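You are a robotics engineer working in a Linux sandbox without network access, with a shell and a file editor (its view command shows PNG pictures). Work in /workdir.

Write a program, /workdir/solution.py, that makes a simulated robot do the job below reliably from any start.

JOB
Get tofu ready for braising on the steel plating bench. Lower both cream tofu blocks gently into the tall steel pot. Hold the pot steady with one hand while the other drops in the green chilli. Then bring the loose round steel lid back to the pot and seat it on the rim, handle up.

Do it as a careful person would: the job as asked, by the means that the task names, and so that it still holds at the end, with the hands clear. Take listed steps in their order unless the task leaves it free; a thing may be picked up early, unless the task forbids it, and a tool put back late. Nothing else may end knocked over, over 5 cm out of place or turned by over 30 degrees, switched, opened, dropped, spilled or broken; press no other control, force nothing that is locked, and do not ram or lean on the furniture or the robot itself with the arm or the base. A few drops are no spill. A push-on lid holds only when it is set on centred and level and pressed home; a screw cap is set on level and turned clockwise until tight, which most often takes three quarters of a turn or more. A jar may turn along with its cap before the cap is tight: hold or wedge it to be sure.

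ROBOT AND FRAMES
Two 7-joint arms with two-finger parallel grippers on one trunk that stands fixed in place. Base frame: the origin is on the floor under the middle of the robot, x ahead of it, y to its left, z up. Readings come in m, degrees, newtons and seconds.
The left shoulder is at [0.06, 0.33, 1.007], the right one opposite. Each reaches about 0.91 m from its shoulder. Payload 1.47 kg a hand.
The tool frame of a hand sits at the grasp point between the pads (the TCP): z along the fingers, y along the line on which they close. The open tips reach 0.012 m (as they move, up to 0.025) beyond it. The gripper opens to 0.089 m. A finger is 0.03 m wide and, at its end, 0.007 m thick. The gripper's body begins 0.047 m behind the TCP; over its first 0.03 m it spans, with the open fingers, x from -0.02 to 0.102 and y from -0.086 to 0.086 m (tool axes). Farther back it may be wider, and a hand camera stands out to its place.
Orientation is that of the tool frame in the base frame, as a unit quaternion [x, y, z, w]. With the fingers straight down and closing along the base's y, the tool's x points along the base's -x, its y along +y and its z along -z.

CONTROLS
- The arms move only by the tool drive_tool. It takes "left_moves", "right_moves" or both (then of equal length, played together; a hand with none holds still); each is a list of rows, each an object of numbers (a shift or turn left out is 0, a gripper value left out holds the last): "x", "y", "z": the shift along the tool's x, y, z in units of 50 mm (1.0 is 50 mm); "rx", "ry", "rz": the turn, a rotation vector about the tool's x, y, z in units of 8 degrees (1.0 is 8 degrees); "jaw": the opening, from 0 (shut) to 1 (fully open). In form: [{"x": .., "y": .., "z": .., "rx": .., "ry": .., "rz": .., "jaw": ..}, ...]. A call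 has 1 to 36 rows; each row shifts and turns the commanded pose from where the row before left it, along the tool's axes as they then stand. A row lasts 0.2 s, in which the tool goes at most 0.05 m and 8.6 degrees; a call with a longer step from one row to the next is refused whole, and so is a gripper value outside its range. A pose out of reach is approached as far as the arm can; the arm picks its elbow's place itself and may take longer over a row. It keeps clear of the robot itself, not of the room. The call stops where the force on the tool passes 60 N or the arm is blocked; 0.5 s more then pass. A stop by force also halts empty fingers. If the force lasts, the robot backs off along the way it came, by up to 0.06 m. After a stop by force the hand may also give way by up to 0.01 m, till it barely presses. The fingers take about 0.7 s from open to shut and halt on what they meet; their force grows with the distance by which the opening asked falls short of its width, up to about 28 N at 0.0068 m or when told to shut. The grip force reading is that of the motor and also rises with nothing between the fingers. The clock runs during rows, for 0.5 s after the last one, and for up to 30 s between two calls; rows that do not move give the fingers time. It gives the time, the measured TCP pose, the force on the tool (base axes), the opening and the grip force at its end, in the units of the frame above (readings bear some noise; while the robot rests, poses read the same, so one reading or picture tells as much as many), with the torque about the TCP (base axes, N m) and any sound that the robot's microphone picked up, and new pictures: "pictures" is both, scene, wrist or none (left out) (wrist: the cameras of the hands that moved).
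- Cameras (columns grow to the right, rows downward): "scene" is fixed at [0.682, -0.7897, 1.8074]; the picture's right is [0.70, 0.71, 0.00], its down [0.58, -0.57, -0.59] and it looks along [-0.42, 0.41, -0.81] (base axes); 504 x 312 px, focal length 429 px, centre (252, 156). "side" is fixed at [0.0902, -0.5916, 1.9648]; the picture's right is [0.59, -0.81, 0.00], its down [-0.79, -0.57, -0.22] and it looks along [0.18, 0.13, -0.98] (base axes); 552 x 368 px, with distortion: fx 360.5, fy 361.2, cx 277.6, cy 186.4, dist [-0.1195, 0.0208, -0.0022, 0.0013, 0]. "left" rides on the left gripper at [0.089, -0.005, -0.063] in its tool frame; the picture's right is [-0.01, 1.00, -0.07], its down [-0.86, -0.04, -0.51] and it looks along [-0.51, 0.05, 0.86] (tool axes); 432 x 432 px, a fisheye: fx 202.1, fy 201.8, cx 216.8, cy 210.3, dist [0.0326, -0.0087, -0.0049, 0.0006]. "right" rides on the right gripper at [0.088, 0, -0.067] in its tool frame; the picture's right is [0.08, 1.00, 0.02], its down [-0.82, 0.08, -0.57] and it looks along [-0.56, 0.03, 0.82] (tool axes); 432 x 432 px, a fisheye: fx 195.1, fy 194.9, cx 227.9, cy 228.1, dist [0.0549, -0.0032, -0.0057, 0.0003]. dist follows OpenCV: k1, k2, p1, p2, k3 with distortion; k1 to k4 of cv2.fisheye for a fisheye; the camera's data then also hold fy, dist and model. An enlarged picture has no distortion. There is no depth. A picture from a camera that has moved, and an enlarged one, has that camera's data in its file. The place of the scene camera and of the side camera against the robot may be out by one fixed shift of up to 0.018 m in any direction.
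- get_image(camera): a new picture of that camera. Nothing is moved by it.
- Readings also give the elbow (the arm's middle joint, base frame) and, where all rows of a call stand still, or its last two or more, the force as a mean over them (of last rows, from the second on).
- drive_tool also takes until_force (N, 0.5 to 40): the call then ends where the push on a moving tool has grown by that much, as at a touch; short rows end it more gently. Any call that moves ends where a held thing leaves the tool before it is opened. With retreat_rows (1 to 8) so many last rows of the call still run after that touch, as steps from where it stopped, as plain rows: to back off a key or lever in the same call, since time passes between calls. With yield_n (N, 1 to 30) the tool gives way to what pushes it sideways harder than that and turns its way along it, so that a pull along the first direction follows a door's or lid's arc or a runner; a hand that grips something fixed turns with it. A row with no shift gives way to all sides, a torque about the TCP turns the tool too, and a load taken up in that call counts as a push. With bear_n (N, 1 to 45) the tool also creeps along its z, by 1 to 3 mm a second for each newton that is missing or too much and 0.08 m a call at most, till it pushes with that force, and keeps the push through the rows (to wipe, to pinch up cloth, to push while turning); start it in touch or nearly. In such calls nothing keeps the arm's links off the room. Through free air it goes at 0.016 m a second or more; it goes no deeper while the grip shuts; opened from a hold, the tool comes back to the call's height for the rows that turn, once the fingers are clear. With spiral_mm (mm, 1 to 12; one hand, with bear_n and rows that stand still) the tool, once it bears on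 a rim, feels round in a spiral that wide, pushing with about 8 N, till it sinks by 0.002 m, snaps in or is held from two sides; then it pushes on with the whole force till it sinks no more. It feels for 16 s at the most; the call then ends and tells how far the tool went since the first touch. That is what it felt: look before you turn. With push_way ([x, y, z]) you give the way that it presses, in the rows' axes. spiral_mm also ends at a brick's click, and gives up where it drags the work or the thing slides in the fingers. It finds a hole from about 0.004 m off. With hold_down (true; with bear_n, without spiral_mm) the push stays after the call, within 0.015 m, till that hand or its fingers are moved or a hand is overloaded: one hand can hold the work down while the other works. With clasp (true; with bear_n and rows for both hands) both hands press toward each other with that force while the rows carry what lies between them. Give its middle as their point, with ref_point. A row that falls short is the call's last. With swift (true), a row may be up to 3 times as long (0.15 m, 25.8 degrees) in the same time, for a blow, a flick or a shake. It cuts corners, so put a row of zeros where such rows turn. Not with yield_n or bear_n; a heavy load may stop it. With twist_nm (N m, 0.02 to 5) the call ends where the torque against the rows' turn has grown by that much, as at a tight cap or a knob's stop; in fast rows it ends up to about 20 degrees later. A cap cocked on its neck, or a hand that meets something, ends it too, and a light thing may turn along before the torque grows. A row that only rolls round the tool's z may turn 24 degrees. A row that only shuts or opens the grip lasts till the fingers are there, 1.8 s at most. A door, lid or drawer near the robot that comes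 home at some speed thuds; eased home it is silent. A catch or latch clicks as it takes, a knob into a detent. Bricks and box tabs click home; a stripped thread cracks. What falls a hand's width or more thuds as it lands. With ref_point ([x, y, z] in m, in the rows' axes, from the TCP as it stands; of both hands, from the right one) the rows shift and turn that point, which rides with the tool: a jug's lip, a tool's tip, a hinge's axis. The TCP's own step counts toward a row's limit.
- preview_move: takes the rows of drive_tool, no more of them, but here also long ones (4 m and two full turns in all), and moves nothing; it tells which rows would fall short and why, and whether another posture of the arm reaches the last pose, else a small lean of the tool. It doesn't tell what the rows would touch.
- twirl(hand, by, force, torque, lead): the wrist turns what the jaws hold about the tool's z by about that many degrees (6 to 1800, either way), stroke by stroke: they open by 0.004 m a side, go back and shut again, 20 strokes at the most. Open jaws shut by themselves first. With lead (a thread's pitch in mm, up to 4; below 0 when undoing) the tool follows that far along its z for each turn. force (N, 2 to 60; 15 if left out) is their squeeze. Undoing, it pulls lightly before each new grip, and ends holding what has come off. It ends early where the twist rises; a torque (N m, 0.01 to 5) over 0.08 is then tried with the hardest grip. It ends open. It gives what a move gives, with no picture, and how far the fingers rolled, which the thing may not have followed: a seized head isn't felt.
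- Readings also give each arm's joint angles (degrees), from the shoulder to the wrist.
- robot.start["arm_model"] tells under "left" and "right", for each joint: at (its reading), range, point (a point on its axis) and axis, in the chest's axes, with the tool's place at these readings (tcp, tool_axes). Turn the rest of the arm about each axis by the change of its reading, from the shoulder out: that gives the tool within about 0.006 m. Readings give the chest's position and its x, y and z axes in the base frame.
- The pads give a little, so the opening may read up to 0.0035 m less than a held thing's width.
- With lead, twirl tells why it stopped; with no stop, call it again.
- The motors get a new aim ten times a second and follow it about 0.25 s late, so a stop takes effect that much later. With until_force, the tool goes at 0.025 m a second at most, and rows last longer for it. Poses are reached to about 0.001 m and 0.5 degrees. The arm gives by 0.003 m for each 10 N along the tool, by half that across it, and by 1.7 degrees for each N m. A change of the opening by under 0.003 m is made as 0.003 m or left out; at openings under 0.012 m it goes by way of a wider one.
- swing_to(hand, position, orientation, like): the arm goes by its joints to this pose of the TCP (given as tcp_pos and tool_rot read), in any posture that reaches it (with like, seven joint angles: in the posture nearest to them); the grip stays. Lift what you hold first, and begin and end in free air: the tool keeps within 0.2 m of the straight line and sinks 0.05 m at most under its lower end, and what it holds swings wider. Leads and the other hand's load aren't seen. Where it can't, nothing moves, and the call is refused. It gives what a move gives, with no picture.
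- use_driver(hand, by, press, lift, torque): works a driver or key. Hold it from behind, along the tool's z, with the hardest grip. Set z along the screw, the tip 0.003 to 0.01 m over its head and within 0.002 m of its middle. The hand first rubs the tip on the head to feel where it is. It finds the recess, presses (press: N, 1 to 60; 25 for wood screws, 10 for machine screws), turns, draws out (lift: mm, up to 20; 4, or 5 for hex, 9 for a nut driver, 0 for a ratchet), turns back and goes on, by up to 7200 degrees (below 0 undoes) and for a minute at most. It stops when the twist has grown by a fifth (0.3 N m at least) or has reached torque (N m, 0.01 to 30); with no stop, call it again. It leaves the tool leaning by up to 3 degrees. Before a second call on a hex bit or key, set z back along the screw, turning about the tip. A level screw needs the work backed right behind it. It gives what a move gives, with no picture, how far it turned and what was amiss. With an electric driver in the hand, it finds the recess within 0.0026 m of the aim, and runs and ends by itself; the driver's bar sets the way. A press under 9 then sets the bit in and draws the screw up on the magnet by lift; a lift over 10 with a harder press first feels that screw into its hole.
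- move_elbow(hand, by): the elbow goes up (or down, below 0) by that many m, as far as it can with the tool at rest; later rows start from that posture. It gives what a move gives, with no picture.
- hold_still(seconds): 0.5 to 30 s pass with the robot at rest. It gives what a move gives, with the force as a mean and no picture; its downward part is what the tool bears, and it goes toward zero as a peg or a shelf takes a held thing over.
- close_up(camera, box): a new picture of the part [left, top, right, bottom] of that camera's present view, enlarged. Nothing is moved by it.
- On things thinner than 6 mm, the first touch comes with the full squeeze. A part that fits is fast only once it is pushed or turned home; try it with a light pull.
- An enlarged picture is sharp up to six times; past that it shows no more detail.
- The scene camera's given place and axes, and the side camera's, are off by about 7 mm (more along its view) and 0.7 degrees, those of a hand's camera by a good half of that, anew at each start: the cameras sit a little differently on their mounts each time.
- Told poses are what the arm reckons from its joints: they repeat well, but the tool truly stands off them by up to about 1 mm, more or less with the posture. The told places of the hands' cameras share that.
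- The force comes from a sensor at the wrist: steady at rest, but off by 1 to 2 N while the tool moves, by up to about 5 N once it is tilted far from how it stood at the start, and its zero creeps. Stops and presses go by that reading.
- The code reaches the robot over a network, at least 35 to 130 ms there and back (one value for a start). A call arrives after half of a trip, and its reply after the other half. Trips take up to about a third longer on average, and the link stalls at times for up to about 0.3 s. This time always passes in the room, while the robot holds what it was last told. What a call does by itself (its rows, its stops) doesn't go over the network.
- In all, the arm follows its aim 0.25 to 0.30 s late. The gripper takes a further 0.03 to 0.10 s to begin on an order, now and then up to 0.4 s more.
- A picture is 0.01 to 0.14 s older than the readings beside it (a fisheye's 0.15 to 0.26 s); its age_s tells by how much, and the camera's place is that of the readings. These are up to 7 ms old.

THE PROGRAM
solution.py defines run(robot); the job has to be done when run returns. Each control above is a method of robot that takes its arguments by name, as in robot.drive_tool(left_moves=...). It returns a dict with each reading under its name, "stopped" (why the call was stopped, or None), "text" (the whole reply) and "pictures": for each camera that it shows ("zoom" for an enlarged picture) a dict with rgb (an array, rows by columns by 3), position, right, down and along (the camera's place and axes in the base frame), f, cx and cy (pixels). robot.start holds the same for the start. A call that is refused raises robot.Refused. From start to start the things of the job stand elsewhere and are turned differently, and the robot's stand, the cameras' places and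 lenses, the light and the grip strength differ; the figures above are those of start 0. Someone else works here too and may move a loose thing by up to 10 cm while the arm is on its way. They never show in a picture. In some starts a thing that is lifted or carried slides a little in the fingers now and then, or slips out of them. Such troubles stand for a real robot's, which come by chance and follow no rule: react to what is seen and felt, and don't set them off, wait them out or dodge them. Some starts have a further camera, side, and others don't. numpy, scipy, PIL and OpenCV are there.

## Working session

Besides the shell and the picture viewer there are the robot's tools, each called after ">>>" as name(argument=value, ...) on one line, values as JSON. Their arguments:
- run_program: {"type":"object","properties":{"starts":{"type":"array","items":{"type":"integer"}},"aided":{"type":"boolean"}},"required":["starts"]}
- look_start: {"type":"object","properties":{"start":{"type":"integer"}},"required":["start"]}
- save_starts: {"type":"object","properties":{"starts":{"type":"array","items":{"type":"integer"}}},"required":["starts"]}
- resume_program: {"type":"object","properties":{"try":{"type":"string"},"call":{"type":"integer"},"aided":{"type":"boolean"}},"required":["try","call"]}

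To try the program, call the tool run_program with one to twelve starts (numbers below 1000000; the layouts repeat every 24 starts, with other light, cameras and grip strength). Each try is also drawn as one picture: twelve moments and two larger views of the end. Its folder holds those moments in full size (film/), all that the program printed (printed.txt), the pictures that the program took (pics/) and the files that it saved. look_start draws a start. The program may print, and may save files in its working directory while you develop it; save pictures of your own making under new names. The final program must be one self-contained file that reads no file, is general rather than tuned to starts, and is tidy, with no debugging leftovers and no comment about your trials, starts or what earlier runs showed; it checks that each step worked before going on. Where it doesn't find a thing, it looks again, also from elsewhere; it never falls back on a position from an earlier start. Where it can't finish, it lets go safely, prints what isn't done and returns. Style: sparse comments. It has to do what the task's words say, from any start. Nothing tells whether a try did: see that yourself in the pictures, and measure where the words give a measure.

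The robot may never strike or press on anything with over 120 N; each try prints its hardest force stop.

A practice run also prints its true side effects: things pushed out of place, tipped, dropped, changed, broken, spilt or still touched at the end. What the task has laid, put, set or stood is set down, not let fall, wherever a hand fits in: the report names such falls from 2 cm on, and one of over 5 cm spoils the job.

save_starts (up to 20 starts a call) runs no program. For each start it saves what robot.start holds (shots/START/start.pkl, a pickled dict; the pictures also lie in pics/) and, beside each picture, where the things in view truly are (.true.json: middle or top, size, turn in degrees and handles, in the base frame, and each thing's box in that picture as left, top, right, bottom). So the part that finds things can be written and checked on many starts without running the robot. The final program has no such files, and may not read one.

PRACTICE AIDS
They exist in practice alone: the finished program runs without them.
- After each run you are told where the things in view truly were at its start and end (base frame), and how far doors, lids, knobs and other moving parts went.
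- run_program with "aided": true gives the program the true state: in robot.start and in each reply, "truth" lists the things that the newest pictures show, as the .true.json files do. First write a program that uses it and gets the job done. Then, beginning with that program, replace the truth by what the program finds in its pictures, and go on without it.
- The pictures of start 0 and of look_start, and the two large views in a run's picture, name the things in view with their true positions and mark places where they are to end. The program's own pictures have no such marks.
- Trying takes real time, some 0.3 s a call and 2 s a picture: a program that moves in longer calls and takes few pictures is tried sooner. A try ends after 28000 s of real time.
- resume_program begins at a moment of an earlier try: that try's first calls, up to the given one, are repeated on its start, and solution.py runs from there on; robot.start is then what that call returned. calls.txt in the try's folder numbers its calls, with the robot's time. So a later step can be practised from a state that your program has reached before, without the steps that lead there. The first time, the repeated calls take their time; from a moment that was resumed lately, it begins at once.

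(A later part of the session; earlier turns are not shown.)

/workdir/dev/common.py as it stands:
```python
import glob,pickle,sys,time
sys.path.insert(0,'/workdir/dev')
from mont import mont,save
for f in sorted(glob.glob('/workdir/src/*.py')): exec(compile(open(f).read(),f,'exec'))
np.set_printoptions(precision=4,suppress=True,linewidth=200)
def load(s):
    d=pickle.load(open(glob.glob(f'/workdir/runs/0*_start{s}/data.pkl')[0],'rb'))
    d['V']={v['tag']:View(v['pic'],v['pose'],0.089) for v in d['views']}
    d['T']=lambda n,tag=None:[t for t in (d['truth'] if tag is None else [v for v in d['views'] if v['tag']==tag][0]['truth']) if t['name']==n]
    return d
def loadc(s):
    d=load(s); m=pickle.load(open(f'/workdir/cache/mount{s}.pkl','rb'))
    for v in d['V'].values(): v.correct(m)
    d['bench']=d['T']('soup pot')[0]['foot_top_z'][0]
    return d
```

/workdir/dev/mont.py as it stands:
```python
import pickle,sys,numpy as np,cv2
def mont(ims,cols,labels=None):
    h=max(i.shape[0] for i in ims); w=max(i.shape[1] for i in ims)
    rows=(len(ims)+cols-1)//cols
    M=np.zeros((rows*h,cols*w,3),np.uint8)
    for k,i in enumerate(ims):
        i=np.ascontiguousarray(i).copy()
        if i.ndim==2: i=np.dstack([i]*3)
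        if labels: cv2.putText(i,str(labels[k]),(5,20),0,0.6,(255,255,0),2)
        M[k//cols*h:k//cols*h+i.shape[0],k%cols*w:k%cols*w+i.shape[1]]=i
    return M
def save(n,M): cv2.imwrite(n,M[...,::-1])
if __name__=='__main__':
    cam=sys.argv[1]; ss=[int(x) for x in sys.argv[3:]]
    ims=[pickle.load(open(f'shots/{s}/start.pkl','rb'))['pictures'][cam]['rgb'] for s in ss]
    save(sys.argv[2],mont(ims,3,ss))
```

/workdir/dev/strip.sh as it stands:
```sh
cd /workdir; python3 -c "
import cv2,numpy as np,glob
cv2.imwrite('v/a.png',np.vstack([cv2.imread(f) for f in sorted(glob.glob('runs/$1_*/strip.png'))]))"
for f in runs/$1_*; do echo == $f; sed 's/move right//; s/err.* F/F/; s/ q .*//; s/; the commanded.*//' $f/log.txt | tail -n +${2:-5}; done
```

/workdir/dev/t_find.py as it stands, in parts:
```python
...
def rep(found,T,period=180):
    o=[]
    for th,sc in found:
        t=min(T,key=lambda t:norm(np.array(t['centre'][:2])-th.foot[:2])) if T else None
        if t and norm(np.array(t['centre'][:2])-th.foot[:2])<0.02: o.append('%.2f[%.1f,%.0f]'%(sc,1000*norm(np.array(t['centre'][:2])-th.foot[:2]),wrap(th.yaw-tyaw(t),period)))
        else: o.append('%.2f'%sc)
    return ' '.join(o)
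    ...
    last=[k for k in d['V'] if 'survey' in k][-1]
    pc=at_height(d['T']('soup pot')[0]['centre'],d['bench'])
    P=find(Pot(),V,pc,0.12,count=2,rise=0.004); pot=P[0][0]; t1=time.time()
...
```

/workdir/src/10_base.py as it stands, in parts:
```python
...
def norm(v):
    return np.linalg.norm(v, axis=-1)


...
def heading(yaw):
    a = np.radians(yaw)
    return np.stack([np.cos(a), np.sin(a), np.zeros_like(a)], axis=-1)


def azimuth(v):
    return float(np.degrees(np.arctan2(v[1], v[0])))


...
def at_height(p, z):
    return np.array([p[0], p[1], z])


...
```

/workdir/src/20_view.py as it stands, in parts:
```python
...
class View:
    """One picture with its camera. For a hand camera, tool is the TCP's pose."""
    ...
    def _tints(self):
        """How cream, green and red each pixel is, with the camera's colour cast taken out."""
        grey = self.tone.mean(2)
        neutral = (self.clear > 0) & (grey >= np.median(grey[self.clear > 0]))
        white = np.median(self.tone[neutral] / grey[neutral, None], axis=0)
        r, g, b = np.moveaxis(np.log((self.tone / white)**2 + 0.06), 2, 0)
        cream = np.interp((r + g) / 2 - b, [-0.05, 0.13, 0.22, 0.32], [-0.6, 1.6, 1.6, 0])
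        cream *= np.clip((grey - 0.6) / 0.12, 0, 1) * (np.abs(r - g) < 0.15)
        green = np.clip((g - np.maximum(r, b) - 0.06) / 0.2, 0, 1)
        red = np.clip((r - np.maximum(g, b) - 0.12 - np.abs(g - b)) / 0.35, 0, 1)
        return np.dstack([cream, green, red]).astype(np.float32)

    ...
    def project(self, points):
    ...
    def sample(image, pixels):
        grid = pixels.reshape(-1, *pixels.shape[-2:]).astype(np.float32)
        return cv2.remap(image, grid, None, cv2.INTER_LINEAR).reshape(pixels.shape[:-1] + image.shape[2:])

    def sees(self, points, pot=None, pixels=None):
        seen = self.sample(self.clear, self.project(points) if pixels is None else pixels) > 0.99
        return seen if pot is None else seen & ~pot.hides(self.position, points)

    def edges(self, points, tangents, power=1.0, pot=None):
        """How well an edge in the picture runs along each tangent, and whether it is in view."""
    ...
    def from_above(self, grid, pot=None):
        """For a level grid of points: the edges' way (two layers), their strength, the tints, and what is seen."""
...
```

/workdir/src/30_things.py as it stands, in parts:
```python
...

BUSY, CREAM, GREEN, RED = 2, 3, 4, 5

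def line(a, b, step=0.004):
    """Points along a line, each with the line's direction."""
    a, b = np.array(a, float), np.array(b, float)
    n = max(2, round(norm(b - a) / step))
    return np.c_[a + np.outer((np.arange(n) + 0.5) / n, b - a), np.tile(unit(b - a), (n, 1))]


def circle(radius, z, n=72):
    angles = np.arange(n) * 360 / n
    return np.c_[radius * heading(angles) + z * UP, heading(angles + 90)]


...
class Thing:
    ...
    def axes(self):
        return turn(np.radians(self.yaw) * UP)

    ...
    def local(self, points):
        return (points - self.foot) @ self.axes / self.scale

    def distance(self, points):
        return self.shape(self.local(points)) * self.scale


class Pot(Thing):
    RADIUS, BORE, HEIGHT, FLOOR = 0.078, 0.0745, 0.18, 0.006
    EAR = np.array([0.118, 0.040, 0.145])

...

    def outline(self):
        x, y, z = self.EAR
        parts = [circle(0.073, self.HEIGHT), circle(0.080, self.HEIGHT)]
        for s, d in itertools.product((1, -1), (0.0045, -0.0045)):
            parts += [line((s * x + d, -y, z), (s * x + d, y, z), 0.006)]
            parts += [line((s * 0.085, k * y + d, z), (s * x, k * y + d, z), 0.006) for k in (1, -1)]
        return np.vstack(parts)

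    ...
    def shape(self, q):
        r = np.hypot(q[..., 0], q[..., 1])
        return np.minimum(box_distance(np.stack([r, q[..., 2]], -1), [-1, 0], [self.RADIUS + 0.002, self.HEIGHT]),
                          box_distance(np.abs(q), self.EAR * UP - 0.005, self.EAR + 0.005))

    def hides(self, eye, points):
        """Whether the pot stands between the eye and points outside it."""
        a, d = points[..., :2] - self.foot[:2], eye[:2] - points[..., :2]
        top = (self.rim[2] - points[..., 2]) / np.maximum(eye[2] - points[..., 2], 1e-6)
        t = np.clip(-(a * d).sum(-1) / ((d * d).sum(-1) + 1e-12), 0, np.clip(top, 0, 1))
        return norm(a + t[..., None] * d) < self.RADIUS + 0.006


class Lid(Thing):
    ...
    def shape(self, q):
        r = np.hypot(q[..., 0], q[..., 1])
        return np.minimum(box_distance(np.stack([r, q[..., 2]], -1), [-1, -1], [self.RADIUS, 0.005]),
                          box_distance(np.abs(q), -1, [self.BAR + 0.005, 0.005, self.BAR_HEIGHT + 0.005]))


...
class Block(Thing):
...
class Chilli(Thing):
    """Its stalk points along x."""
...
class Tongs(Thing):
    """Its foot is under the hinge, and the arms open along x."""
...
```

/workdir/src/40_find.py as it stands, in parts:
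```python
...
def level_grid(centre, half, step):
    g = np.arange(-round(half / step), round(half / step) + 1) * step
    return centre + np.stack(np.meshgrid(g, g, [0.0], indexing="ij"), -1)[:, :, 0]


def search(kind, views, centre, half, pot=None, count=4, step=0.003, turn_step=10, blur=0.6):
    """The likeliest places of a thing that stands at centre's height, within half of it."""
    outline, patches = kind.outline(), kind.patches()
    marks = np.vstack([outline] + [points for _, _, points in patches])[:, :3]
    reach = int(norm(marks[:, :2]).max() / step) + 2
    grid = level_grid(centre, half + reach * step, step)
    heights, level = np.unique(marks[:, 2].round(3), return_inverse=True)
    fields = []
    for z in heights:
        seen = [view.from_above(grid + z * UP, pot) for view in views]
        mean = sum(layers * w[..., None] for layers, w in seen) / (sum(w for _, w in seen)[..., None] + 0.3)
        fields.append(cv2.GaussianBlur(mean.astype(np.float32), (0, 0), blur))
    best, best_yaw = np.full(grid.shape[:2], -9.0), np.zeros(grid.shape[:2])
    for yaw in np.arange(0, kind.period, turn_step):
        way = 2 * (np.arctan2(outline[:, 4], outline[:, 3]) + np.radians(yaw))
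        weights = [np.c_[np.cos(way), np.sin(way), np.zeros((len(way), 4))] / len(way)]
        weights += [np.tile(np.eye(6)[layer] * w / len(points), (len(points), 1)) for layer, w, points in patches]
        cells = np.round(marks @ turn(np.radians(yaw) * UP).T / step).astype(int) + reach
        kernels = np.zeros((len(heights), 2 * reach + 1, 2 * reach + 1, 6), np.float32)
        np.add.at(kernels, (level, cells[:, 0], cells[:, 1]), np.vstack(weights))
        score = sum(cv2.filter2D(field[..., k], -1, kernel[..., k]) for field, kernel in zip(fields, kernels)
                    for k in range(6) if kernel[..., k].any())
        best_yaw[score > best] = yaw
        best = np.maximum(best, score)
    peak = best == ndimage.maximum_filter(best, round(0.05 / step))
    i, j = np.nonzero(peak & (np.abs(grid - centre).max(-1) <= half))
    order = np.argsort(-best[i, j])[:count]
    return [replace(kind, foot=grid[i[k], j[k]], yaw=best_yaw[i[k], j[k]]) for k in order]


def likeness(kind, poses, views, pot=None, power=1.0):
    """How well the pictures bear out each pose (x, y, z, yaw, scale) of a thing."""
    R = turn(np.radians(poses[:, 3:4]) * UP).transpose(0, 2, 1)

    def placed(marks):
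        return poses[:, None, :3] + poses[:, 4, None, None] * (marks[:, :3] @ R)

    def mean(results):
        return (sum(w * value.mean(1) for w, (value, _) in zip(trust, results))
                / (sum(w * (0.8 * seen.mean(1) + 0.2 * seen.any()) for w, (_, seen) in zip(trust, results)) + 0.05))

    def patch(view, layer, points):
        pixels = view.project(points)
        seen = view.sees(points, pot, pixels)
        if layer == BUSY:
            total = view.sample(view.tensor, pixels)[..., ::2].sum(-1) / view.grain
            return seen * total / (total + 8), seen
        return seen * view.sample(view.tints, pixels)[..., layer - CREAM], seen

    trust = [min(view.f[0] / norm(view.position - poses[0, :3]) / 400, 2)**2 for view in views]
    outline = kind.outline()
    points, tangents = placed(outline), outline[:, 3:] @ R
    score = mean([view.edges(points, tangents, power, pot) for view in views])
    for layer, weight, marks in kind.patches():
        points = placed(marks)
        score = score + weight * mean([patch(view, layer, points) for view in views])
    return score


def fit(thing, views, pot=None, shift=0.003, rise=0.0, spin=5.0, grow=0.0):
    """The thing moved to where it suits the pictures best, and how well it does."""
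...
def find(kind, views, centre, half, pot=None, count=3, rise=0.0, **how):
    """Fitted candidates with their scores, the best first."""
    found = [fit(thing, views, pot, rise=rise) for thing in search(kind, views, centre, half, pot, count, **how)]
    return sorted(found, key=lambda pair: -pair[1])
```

View /workdir/v/a.png

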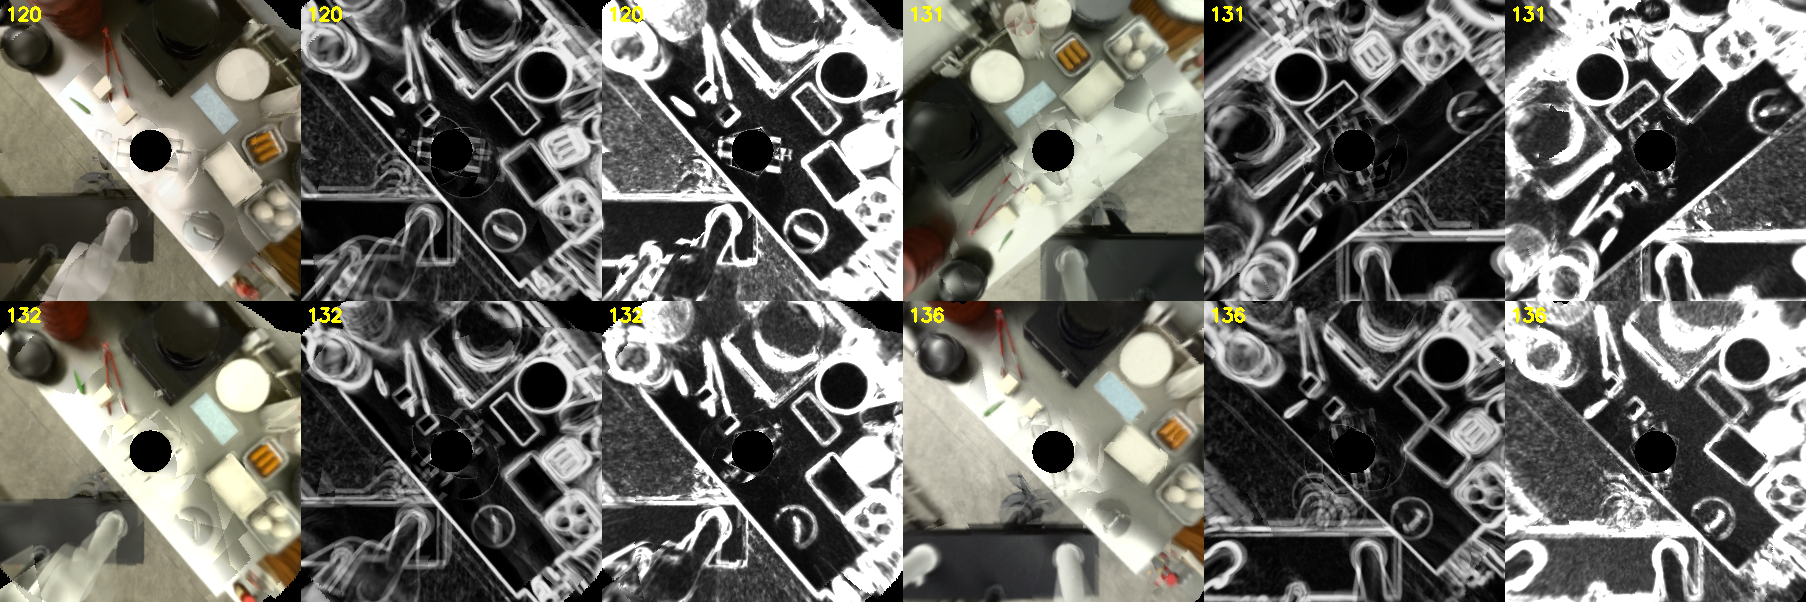

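```bash
cd /workdir && python3 - <<'E'
p='src/30_things.py'; s=open(p).read()
s=s.replace('''    def distance(self, points):
        return self.shape(self.local(points)) * self.scale
''','''    def distance(self, points):
        return self.shape(self.local(points)) * self.scale

    def parts(self):
        """Pieces of the outline that each have to show."""
        return [self.outline()]
''')
s=s.replace('''    def outline(self):
        bar = [line((-self.BAR, y, self.BAR_HEIGHT), (self.BAR, y, self.BAR_HEIGHT), 0.003) for y in (0.0045, -0.0045)]
        return np.vstack([circle(self.RADIUS, 0.003)] + bar)
''','''    def parts(self):
        bar = [line((-self.BAR, y, self.BAR_HEIGHT), (self.BAR, y, self.BAR_HEIGHT), 0.0025) for y in (0.004, -0.004)]
        return [circle(self.RADIUS, 0.003), np.vstack(bar)]

    def outline(self):
        return np.vstack(self.parts())
''')
s+='''
class Bench:
    """The top's height, its front edge, and where other things stand on it."""
    HALF, STEP, CLUTTER_HEIGHT = 0.72, 0.004, 0.13

    def __init__(self, views, pot, things):
        self.height = pot.foot[2]
        self.grid = level_grid(pot.foot, self.HALF, self.STEP)
        layers, seen = seen_from_above(views, self.grid, pot)
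        self.inward, self.edge = self._front_edge(layers, pot)
        behind = self.grid @ self.inward > self.edge
        known = np.min([thing.distance(self.grid) for thing in things + [pot]], axis=0) < 0.035
        known |= norm(self.grid - pot.foot) < 0.16
        busy = layers[..., BUSY]
        plain = (busy < np.percentile(busy[behind & (seen > 0.3)], 15) + 0.17) & (seen > 0.05)
        labels, _ = ndimage.label(ndimage.binary_opening(behind & (plain | known), iterations=3))
        middle = len(labels) // 2
        free = labels == labels[middle, middle]
        holes, n = ndimage.label(~free)
        free |= (np.bincount(holes.ravel(), minlength=n + 1) * self.STEP**2 < 0.0008)[holes]
        clutter = ~free & (self.grid @ self.inward > self.edge + 0.03)
        self._room = self.STEP * ndimage.distance_transform_edt(free)
        self._clutter = self.STEP * (ndimage.distance_transform_edt(~clutter) - ndimage.distance_transform_edt(clutter))

    def _front_edge(self, layers, pot):
        best = (-np.inf,)
        facing = azimuth(pot.foot)
        for yaw in np.arange(facing - 80, facing + 80, 0.5):
            way = np.radians(2 * (yaw + 90))
            agree = layers[..., 0] * np.cos(way) + layers[..., 1] * np.sin(way)
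            votes, bins = np.histogram((pot.foot - self.grid) @ heading(yaw), 60, (0.03, 0.39), weights=agree)
            best = max(best, (votes.max(), yaw, bins[votes.argmax()] + 0.003))
        return heading(best[1]), pot.foot @ heading(best[1]) - best[2]

    def _read(self, table, points):
        cells = np.clip(np.round((points - self.grid[0, 0]) / self.STEP).astype(int), 0, len(table) - 1)
        return table[cells[..., 0], cells[..., 1]]

    def room(self, points):
        """How far the free top reaches around each point."""
        return self._read(self._room, points)

    def distance(self, points):
        aside, above = self._read(self._clutter, points), points[..., 2] - self.height - self.CLUTTER_HEIGHT
        return np.hypot(np.maximum(aside, 0), np.maximum(above, 0)) + np.minimum(np.maximum(aside, above), 0)

'''
i=s.index('class Bench'); bench=s[i:]; s=s[:i].rstrip('\n')+'\n\n'
open(p,'w').write(s)
p='src/40_find.py'; s=open(p).read()
s=s.replace('''    fields = []
    for z in heights:
        seen = [view.from_above(grid + z * UP, pot) for view in views]
        mean = sum(layers * w[..., None] for layers, w in seen) / (sum(w for _, w in seen)[..., None] + 0.3)
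        fields.append(cv2.GaussianBlur(mean.astype(np.float32), (0, 0), blur))
''','''    fields = [cv2.GaussianBlur(seen_from_above(views, grid + z * UP, pot)[0], (0, 0), 0.6) for z in heights]
''').replace(', blur=0.6','')
s=s.replace('''def search(''','''def seen_from_above(views, grid, pot):
    layers, seen = 0, 0
    for view in views:
        more, weight = view.from_above(grid, pot)
        layers, seen = layers + more * weight[..., None], seen + weight
    return (layers / (seen[..., None] + 0.1)).astype(np.float32), seen


def search(''')
s=s.replace('''    outline = kind.outline()
    points, tangents = placed(outline), outline[:, 3:] @ R
    score = mean([view.edges(points, tangents, power, pot) for view in views])
''','''    parts = []
    for part in kind.parts():
        points, tangents = placed(part), part[:, 3:] @ R
        parts.append(mean([view.edges(points, tangents, power, pot) for view in views]))
    score = (np.mean(parts, axis=0) + np.min(parts, axis=0)) / 2
''')
open(p,'w').write(s+'\n'+bench)
E
cd dev && cat > t_free.py <<'E'
from common import *
from t_find import rep
ims=[];L=[]
for s in map(int,sys.argv[2:]):
    d=loadc(s); V=[v for k,v in d['V'].items() if 'survey' in k]
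    pc=at_height(d['T']('soup pot')[0]['centre'],d['bench'])
    pot=find(Pot(),V,pc,0.12,count=1,rise=0.004)[0][0]
    A=[v for k,v in d['V'].items()]
    blocks=[b for b,_ in find(Block(),A,pot.foot,0.45,pot,2)]
    Ls=find(Lid(),V,pot.foot,0.55,pot,5); print(s,rep(Ls,d['T']('pot lid')))
    chilli=find(Chilli(),V,pot.foot,0.55,pot,1)[0][0]; tongs=fit(find(Tongs(),V,pot.foot,0.6,pot,1,turn_step=3,step=0.005)[0][0],A,pot,spin=1)[0]
    t=time.time(); b=Bench(V,pot,blocks+[Ls[0][0],chilli,tongs]); t=time.time()-t
    pickle.dump(dict(pot=vars(pot),blocks=[vars(x) for x in blocks],lid=vars(Ls[0][0]),chilli=vars(chilli),tongs=vars(tongs),bench=vars(b),start={k:v for k,v in d['start'].items() if k!='pictures'}),open(f'../cache/world{s-120}.pkl','wb'))
    G=b.grid
    im=np.nan_to_num(np.nanmedian([np.where(v.sees(G,pot)[...,None],v.sample(v.rgb,v.project(G)),np.nan) for v in V],0)).astype('u1')
    im[b._room>0,1]=im[b._room>0,1]*0.8; im[abs(b._clutter)<0.005]=(0,255,255); im[abs(G@b.inward-b.edge)<0.002]=(255,0,0)
    ims.append(im[::-1,::-1][20:-40,30:-30]);L.append(s)
print(t)
save(sys.argv[1],mont(ims,6,L))
E
export OMP_NUM_THREADS=1 OPENBLAS_NUM_THREADS=1; (python3 t_free.py ../v/a.png $(seq 120 131) > /tmp/a.txt 2>/dev/null & python3 t_free.py ../v/b.png $(seq 132 143) > /tmp/b.txt 2>/tmp/err; wait); cat /tmp/a.txt /tmp/b.txt; tail -3 /tmp/err; cd ..; python3 -c "
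import cv2,numpy as np
cv2.imwrite('v/a.png',np.vstack([cv2.imread('v/a.png'),cv2.imread('v/b.png')]))"
```

```text
120 0.55[1.3,-1] 0.32 0.23 0.22 0.20
121 0.34[1.7,0] 0.22 0.22 0.19 0.17
122 0.50[3.4,3] 0.28 0.21 0.19 0.19
123 0.43[2.0,-2] 0.26 0.21 0.17 0.16
124 0.51[2.0,-0] 0.25 0.22 0.19 0.18
125 0.40[1.4,1] 0.30 0.22 0.18 0.17
126 0.46[1.8,-2] 0.21 0.18 0.17 0.16
127 0.55[0.2,0] 0.22 0.21 0.19 0.15
128 0.44[3.7,-3] 0.24 0.22 0.19 0.18
129 0.45[2.0,2] 0.23 0.20 0.18 0.18
130 0.33[2.4,0] 0.20 0.18 0.17 0.17
131 0.39 0.33[3.1,-1] 0.25 0.23 0.22
0.5492002964019775
132 0.41[1.2,2] 0.22 0.22 0.18 0.17
133 0.49[1.2,-2] 0.28 0.19 0.18 0.17
134 0.58[0.7,1] 0.30 0.27 0.25 0.25
135 0.38[0.3,1] 0.21 0.20 0.18 0.13
136 0.44[1.9,1] 0.29 0.27 0.24 0.19
137 0.35[3.8,-4] 0.24 0.23 0.20 0.17
138 0.24 0.19 0.17 0.17 0.15
139 0.40[1.1,-2] 0.25 0.21 0.20 0.19
140 0.44[1.5,-1] 0.31 0.23 0.23 0.22
141 0.49[2.1,0] 0.25 0.24 0.24 0.16
142 0.45[1.2,-0] 0.27 0.24 0.24 0.13
143 0.53[2.7,-1] 0.30 0.25 0.19 0.17
0.5551328659057617
```

View /workdir/v/a.png

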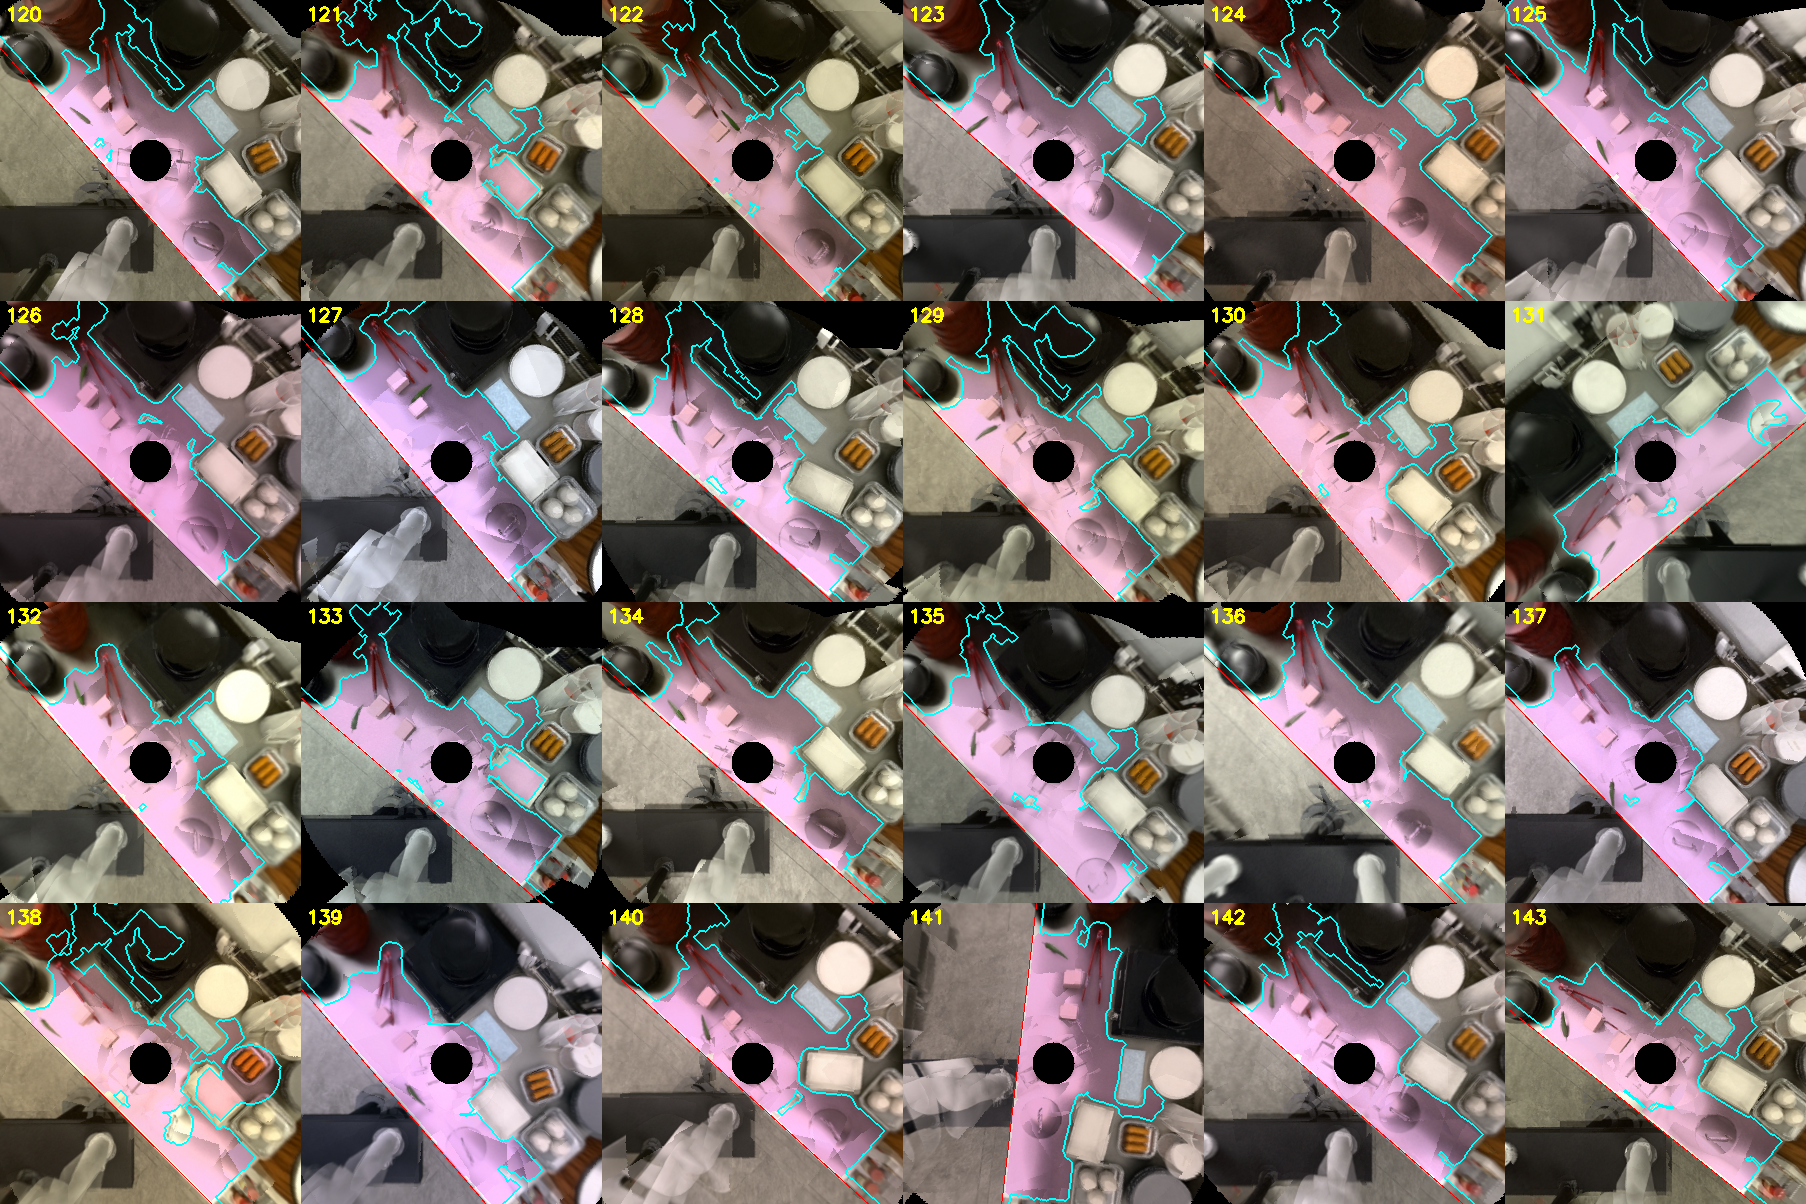

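```bash
cd /workdir && python3 - <<'E'
p='src/20_view.py'; s=open(p).read()
s=s.replace('"""How cream, green and red each pixel is,','"""How cream, green, red and light each pixel is,')
s=s.replace('np.dstack([cream, green, red])','np.dstack([cream, green, red, grey / np.median(grey[neutral])])')
open(p,'w').write(s)
p='src/30_things.py'; s=open(p).read()
s=s.replace('BUSY, CREAM, GREEN, RED = 2, 3, 4, 5','BUSY, CREAM, GREEN, RED, LIGHT = range(2, 7)')
s=s.replace('''        return norm(a + t[..., None] * d) < self.RADIUS + 0.006
''','''        ear = (self.foot[2] + self.EAR[2] - points[..., 2:]) / np.maximum(eye[2] - points[..., 2:], 1e-6)
        at_ear = np.abs((a + ear * d) @ self.axes[:2, :2]) < self.EAR[:2] + 0.012
        return (norm(a + t[..., None] * d) < self.RADIUS + 0.008) | at_ear.all(-1)
''')
open(p,'w').write(s)
p='src/40_find.py'; s=open(p).read()
a=s.index('        known = np.min('); b=s.index('        clutter = ~free')
s=s[:a]+'''        busy = layers[..., BUSY]
        plain = (busy < np.percentile(busy[behind & (seen > 0.3)], 15) + 0.17) & (layers[..., LIGHT] > 0.52)
        known = np.min([thing.distance(self.grid) for thing in things + [pot]], axis=0) < 0.025
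        labels, _ = ndimage.label(ndimage.binary_opening(behind & (plain | known), iterations=3))
        middle = len(labels) // 2
        free = (labels == labels[middle, middle]) | (behind & (lid.distance(self.grid) < 0.02))
        holes, n = ndimage.label(~free)
        free |= (np.bincount(holes.ravel(), minlength=n + 1) * self.STEP**2 < 0.0012)[holes]
'''+s[b:]
s=s.replace('def __init__(self, views, pot, things):','def __init__(self, views, pot, lid, things):')
s=s.replace("clutter = ~free & (self.grid @ self.inward > self.edge + 0.03)","clutter = ndimage.binary_opening(~free & behind, iterations=4)")
open(p,'w').write(s)
E
cd dev; sed -i 's/Bench(V,pot,blocks+\[Ls\[0\]\[0\],chilli,tongs\])/Bench(V,pot,lid,blocks+[chilli,tongs])/; s/lid=vars(Ls\[0\]\[0\])/lid=vars(lid)/; s/    Ls=find.*/    T=d["T"]("pot lid")[0]; lid=Lid(at_height(T["centre"],d["bench"]),T["yaw"])/' t_free.py
export OMP_NUM_THREADS=1 OPENBLAS_NUM_THREADS=1; (python3 t_free.py ../v/a.png $(seq 120 131) > /tmp/a.txt 2>/dev/null & python3 t_free.py ../v/b.png $(seq 132 143) > /tmp/b.txt 2>/tmp/err; wait); cat /tmp/a.txt /tmp/b.txt; tail -3 /tmp/err; cd ..; python3 -c "
import cv2,numpy as np
cv2.imwrite('v/a.png',cv2.resize(np.vstack([cv2.imread('v/a.png'),cv2.imread('v/b.png')]),None,fx=.8,fy=.8,interpolation=cv2.INTER_AREA))"
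```

```text
0.5142560005187988
0.5416433811187744
```

View /workdir/v/a.png

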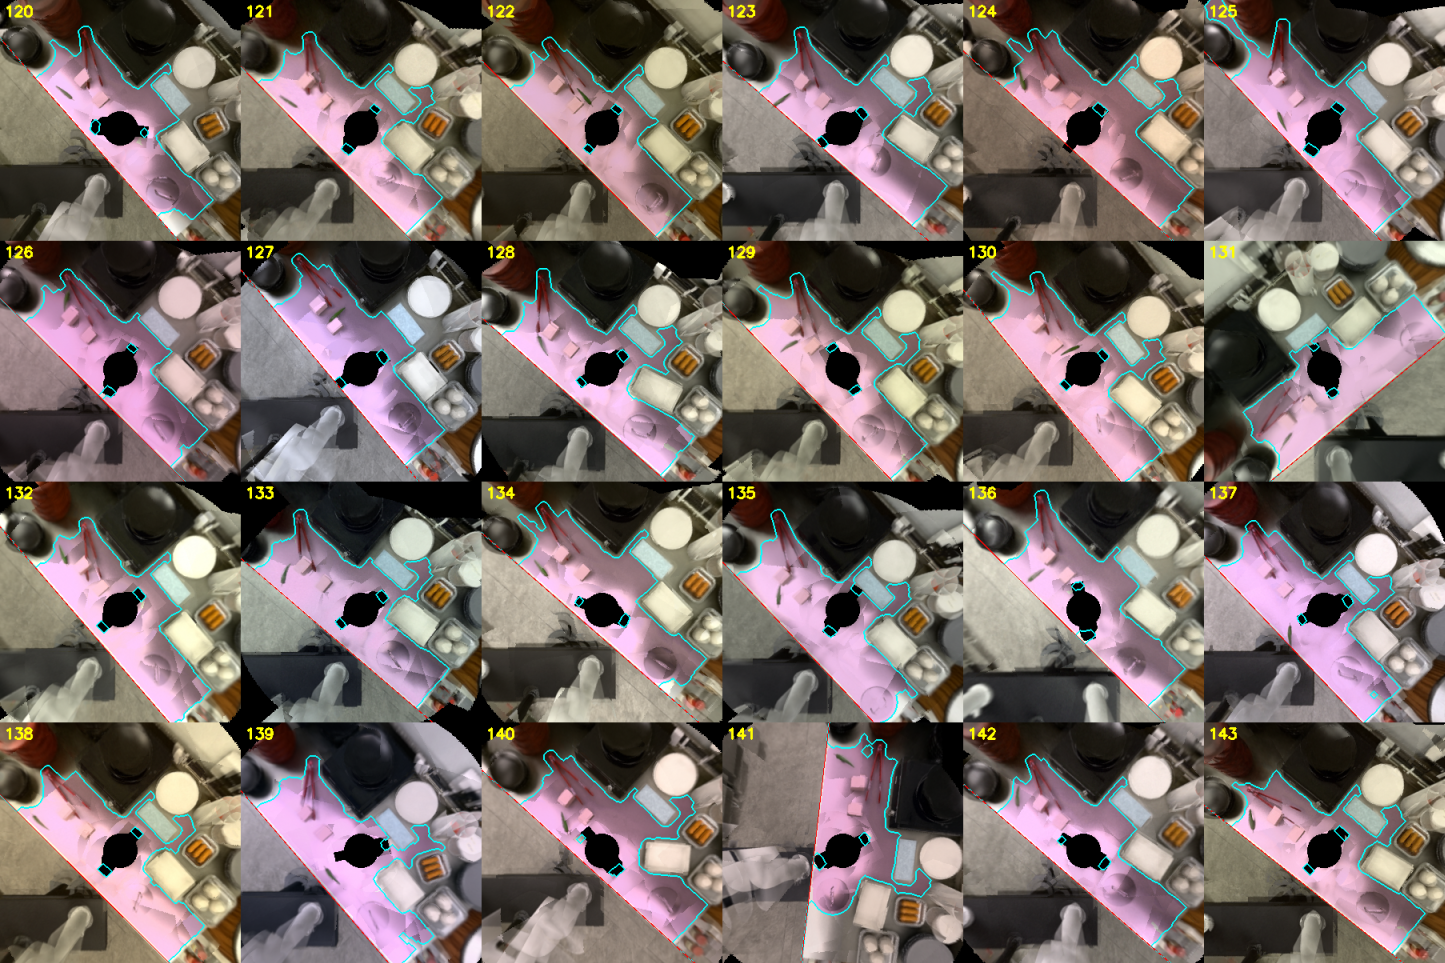

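```bash
cd /workdir && python3 - <<'E'
p='src/40_find.py'; s=open(p).read()
s=s.replace('''        known = np.min([thing.distance(self.grid) for thing in things + [pot]], axis=0) < 0.025
''','''        known = np.min([thing.distance(self.grid) for thing in things + [pot]], axis=0) < 0.025
        known |= ndimage.binary_dilation(seen < 0.5, iterations=2) & (norm(self.grid - pot.foot) < 0.2)
''')
s=s.replace("(layers[..., LIGHT] > 0.52)","(layers[..., LIGHT] * (seen + 0.1) > 0.55 * seen)")
s=s.replace('''
class Bench''','''def pot_guesses(views):
    """Where the pot may stand, from pictures whose cameras are only roughly known."""
    guesses = []
    for view in views:
        for z in np.arange(0.74, 0.91, 0.04):
            for thing in search(Pot(), [view], np.array([0.35, 0, z]), 0.8, count=1, step=0.005, turn_step=15):
                guesses.append(fit(thing, [view], rise=0.015, shift=0.005))
    feet = np.array([pot.foot for pot, _ in guesses])
    scores = np.array([score for _, score in guesses])
    support = np.exp(-(norm(feet[:, None] - feet) / 0.08)**2) @ scores**4
    chosen = []
    for k in np.argsort(-support * scores):
        if all(norm(feet[k, :2] - pot.foot[:2]) > 0.15 for pot in chosen):
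            chosen.append(guesses[k][0])
    return chosen


class Bench''')
open(p,'w').write(s)
E
cd dev && cat > t_guess.py <<'E'
from common import *
import json
for s in map(int,sys.argv[1:]):
    if 120<=s<144:
        d=pickle.load(open(glob.glob(f'/workdir/runs/0*_start{s}/data.pkl')[0],'rb')); st=d['start']
    else: st=pickle.load(open(f'../shots/{s}/start.pkl','rb'))
    true=pickle.load(open(f'../cache/world{s%24}.pkl','rb'))['pot']['foot']
    V=[View(p,(np.array(st[k+'_tcp_pos']),Rotation.from_quat(st[k+'_tool_rot']).as_matrix()) if k in('left','right') else None) for k,p in st['pictures'].items()]
    t=time.time(); G=pot_guesses(V)
    print(s,len(V),[tuple(int(x) for x in 1000*(g.foot-true)) for g in G[:1]],[int(1000*norm((g.foot-true)[:2])) for g in G[1:4]],round(time.time()-t))
E
export OMP_NUM_THREADS=1 OPENBLAS_NUM_THREADS=1; (python3 t_guess.py $(seq 0 23) > /tmp/a.txt 2>/dev/null & python3 t_guess.py $(seq 120 143) > /tmp/b.txt 2>/tmp/err; wait); paste /tmp/a.txt /tmp/b.txt; tail -3 /tmp/err
```

```text
0 4 [(-2, -3, 12)] [236, 281, 554] 7	120 4 [(-2, 13, 8)] [215, 350, 560] 7
1 4 [(-3, 4, 9)] [548, 174, 270] 6	121 4 [(-8, -11, 3)] [267, 582, 293] 6
2 4 [(15, -1, 1)] [226, 371, 358] 6	122 4 [(2, 9, -7)] [313, 548, 337] 6
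3 4 [(16, -10, -15)] [318, 433, 520] 6	123 4 [(14, -3, 3)] [308, 430] 6
4 4 [(-5, 1, 1)] [316, 478, 424] 6	124 4 [(11, -1, 11)] [351, 505, 459] 7
5 4 [(3, 1, 11)] [245, 525, 566] 6	125 4 [(9, -7, 7)] [589, 203, 247] 6
6 4 [(3, 4, -2)] [229, 552] 6	126 4 [(13, 13, 6)] [609, 205, 226] 6
7 4 [(-27, 0, 0)] [324, 131, 708] 6	127 4 [(-9, 3, -1)] [327, 208] 6
8 4 [(9, -16, -3)] [312, 137, 249] 6	128 4 [(18, -2, -57)] [320, 320, 270] 6
9 4 [(3, -7, 6)] [483, 341, 194] 6	129 4 [(7, 2, 8)] [561, 184, 275] 6
10 4 [(8, -9, -4)] [177, 306, 295] 7	130 4 [(15, -14, 5)] [261, 603, 537] 6
11 4 [(0, -10, 12)] [524, 293, 236] 6	131 4 [(5, 6, 2)] [340, 502, 332] 7
12 4 [(-5, -7, -13)] [310, 276, 527] 6	132 4 [(-18, 0, -2)] [270, 550, 259] 7
13 4 [(-18, -11, 2)] [198, 568, 307] 6	133 4 [(4, -10, 3)] [244, 319, 603] 6
14 4 [(2, -1, -1)] [282, 508, 340] 7	134 4 [(3, -1, 0)] [370, 526, 406] 6
15 4 [(-20, -12, 10)] [586, 232, 309] 6	135 4 [(12, -8, 6)] [572, 1140, 264] 6
16 4 [(-9, -10, 6)] [275, 486, 181] 6	136 4 [(13, 0, 4)] [503, 232, 450] 7
17 4 [(13, -4, -2)] [269, 241, 218] 7	137 4 [(-2, 14, 0)] [595, 226, 155] 7
18 4 [(-2, -8, 2)] [532, 234, 565] 7	138 4 [(0, -6, 5)] [261, 506, 180] 7
19 4 [(1, -2, -5)] [213, 266, 288] 7	139 4 [(-7, -20, 13)] [233, 613, 274] 7
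20 4 [(-1, -1, -1)] [288, 507, 572] 7	140 4 [(1, -5, -6)] [288, 504, 336] 7
21 4 [(-10, 11, -11)] [379, 554, 391] 6	141 4 [(1, 10, 4)] [596, 193, 408] 6
22 4 [(2, -2, -6)] [322, 515, 227] 6	142 4 [(-8, 4, -1)] [549, 307, 420] 6
23 4 [(-8, 20, -5)] [540, 383, 386] 7	143 4 [(4, -19, 5)] [296, 407] 7
```

```bash
cd /workdir
python3 - <<'E'
import pickle,numpy as np
w=pickle.load(open('cache/world0.pkl','rb')); st=w['start']
for h in ('left','right'): print(h, st['arm_model'][h])
print([k for k in st])
E
cat dev/e11.py | head -80
```

```text
left {'at': [45.21, -5.24, 6.61, 85.71, 0.62, 99.49, -128.17], 'range': [[-175.0, 175.0], [-116.0, 118.0], [-175.0, 175.0], [-3.0, 181.0], [-175.0, 175.0], [-95.0, 178.0], [-175.0, 175.0]], 'point': [[0.06, 0.33, 0.0], [0.06, 0.33, 0.0], [0.0412, 0.349, 0.2918], [0.0735, 0.3079, 0.2965], [0.2734, 0.0516, 0.4295], [0.2734, 0.0516, 0.4295], [0.3203, -0.0082, 0.3325]], 'axis': [[0.0, 0.0, -1.0], [0.7097, 0.7045, 0.0], [0.0643, -0.0648, -0.9958], [0.7857, 0.6185, 0.0105], [-0.6087, 0.7761, -0.165], [0.7869, 0.6171, -0.0001], [0.0, 0.0002, 1.0]], 'slides': [False, False, False, False, False, False, False], 'tcp': [0.3203, -0.0082, 0.1827], 'tool_axes': [[-1.0, 0.0011, 0.0], [0.0011, 1.0, -0.0002], [0.0, -0.0002, -1.0]]}
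right {'at': [82.6, -42.49, -23.55, 87.0, -21.0, 131.08, -129.34], 'range': [[-175.0, 175.0], [-116.0, 118.0], [-175.0, 175.0], [-3.0, 181.0], [-175.0, 175.0], [-95.0, 178.0], [-175.0, 175.0]], 'point': [[0.06, -0.33, 0.0], [0.06, -0.33, 0.0], [0.0345, -0.5263, 0.216], [0.0599, -0.4938, 0.2486], [0.2149, -0.3485, 0.5281], [0.2149, -0.3485, 0.5281], [0.2632, -0.2898, 0.4311]], 'axis': [[0.0, 0.0, 1.0], [-0.9917, 0.1289, 0.0], [-0.0871, -0.6699, 0.7374], [-0.8711, 0.4103, 0.2699], [0.4781, 0.5829, 0.657], [-0.773, 0.6344, -0.0002], [0.0001, -0.0002, -1.0]], 'slides': [False, False, False, False, False, False, False], 'tcp': [0.2632, -0.2898, 0.2813], 'tool_axes': [[-1.0, 0.0007, -0.0001], [0.0007, 1.0, -0.0002], [0.0001, -0.0002, -1.0]]}
['stopped', 'text', 'clock', 'left_tcp_pos', 'left_tool_rot', 'left_ft_force', 'left_ft_torque', 'left_finger_gap', 'left_finger_force', 'left_joint angles', 'left_elbow', 'right_tcp_pos', 'right_tool_rot', 'right_ft_force', 'right_ft_torque', 'right_finger_gap', 'right_finger_force', 'right_joint angles', 'right_elbow', 'chest position', 'chest axes', 'truth', 'arm_model']
import sys
def axes(t):
    c = np.array(t['corners']); a = c[1]-c[0]; e = c[2]-c[1]
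    if np.linalg.norm(a) < np.linalg.norm(e): a, e = e, a
    yaw = np.degrees(np.arctan2(a[1], a[0]))
    return yaw+180 if np.cos(np.radians(yaw+45)) < 0 else yaw
SPEC={(0.612,-0.323):(0.0388,0.0156,53,0.108),(0.629,-0.252):(0.0356,0.0244,41,0.106),(0.615,-0.251):(0.0364,0.0244,71,0.095),(0.597,-0.347):(-0.0084,0.022,31,0.04),(0.657,-0.239):(0.002,0.0244,61,0.05)}
def run(robot):
    sys.stdout=open('full.txt','w'); log=open('log.txt','w')
    b = B(robot); h='right'
    pot = b.truth('soup pot')[0]; tofus = sorted(b.truth('tofu block'), key=lambda t: np.linalg.norm(np.array(t['centre'])-pot['centre']))
    bench = pot['foot_top_z'][0]
    b.swing('left', [0.45, 0.25, 1.15], down(-20,20))
    t=tofus[0]; R=down(axes(t)); c=np.array(t['centre'])+[0,0,0.014]+(0.012*R[:,0] if pot['centre'][1]>-0.4 else 0)
    if pot['centre'][1]>-0.4: R=Rot.from_rotvec(R[:,0]*-0.2).as_matrix()@R
    b.swing(h,c+[0,0,0.25],R); b.jaw(h,0.06); b.move(h,c,R); b.jaw(h,0.044); b.move(h,c+[0,0,0.2],R); b.move(h,np.array(pot['centre'])+[0,0,0.13],R); b.jaw(h,0.06)
    t = tofus[1]; yaw = axes(t); ctr = np.array(t['centre'])
    ex,ey,ang,deep=SPEC[min(SPEC,key=lambda k:np.linalg.norm(ctr[:2]-k))]
    entry=ctr+ex*down(yaw)[:,0]+ey*down(yaw+90)[:,0]; u=down(yaw+ang)[:,0]
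    R = down(yaw+ang,5); back=0.045
    tip=entry+back*u; tip[2]=bench+0.004; tcp=tip-0.025*R[:,2]
    b.move(h, [tcp[0]-0.05, tcp[1], 1.05], R); b.jaw(h,0.02)
    P=[]
    def snap(c):
        r=robot.close_up(camera=c,box=[76,90,356,370]); P.append(r['pictures']['zoom']['rgb']); print([(t['name'][:4],t['centre']) for t in r['truth'] if t['name'][:2]=='to'][-2:],file=log)
    b.move(h, tcp+[0,0,0.04], R)
    b.move(h, tcp, R, step=0.003, until_force=3)
    b.jaw(h,0)
    A=35; u=down(A)[:,0]; R=down(A,0); tcp=np.array([0.635,-0.215 if pot['centre'][1]<-0.4 else -0.18,bench+0.030])
    b.move(h, tcp, R, step=0.01)
    RL=down(-30,35)
    pl=tcp+(0.215-deep-back)*u+0.008*down(A-90)[:,0]; pl[2]=bench+0.024; pl=pl-RL@[-0.016,0,0.025]
    b.jaw('left',0.0)
    b.move('left', pl+[-0.02,0.08,0.04], RL)
    b.move('left', pl+[0,0,0.02], RL)
    b.move('left', pl-[0,0,0.02], RL, step=0.002, until_force=25); snap('left')
    b.jaw(h,0.014)
    for d in np.arange(0.01,back+deep+0.001,0.005):
        b.move(h, tcp-d*u, R, step=0.001)
        print('%.0f: %.1f/%.0f |'%(d*1000,np.dot(b.last['right_ft_force'],u),b.last['left_ft_force'][2]),end=' ',file=log)
        if round(d*1000) in (30,50,80,110,135): 
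            P.append(robot.close_up(camera='left',box=[216,110,416,310])['pictures']['zoom']['rgb'])
    snap('left')
    cv2.imwrite('strip.png',np.hstack([cv2.resize(p,(280,280)) for p in (P+[P[-1]]*3)[:6]])[...,::-1]); log.close()
```

```bash
cd /workdir && ls runs/020_start17 runs/020_start17/film; cat runs/020_start*/log.txt | cut -c1-170 | grep -n "" | sed -n 14,44p
```

```text
runs/020_start17:
calls.txt
film
film.png
full.txt
log.txt
pics
printed.txt
solution.py
strip.png

runs/020_start17/film:
00_0s.png
01_11s.png
02_17s.png
03_28s.png
04_40s.png
05_54s.png
06_59s.png
07_70s.png
08_81s.png
09_94s.png
10_100s.png
11_108s.png
```

```bash
cd /workdir && for f in runs/020_start*; do echo $f; sed "s/\[(.*)\]//" $f/log.txt | tr '\n' ' '; echo; done; bash dev/strip.sh 020 999 >/dev/null
```

```text
runs/020_start17
 20: -2.5/15 | 25: 1.8/15 | 30: 0.0/15 |  35: 1.0/15 | 40: 2.5/15 | 45: 4.1/15 |  50: 5.9/15 | 55: 4.7/15 | 60: 4.7/15 |  65: 6.7/15 | 70: 8.9/15 | 75: 10.0/15 | 80: 10.3/15 | 85: 11.2/15 | 90: 12.5/16 |  95: 7.6/14 | 100: 9.0/14 | 105: 11.8/14 | 110: 15.1/14 | 115: 17.7/15 | 120: 19.7/15 | 125: 12.8/15 | 130: 14.8/15 | 135: 17.9/15 |  140: 19.4/16 | 145: 1.7/14 | 
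```

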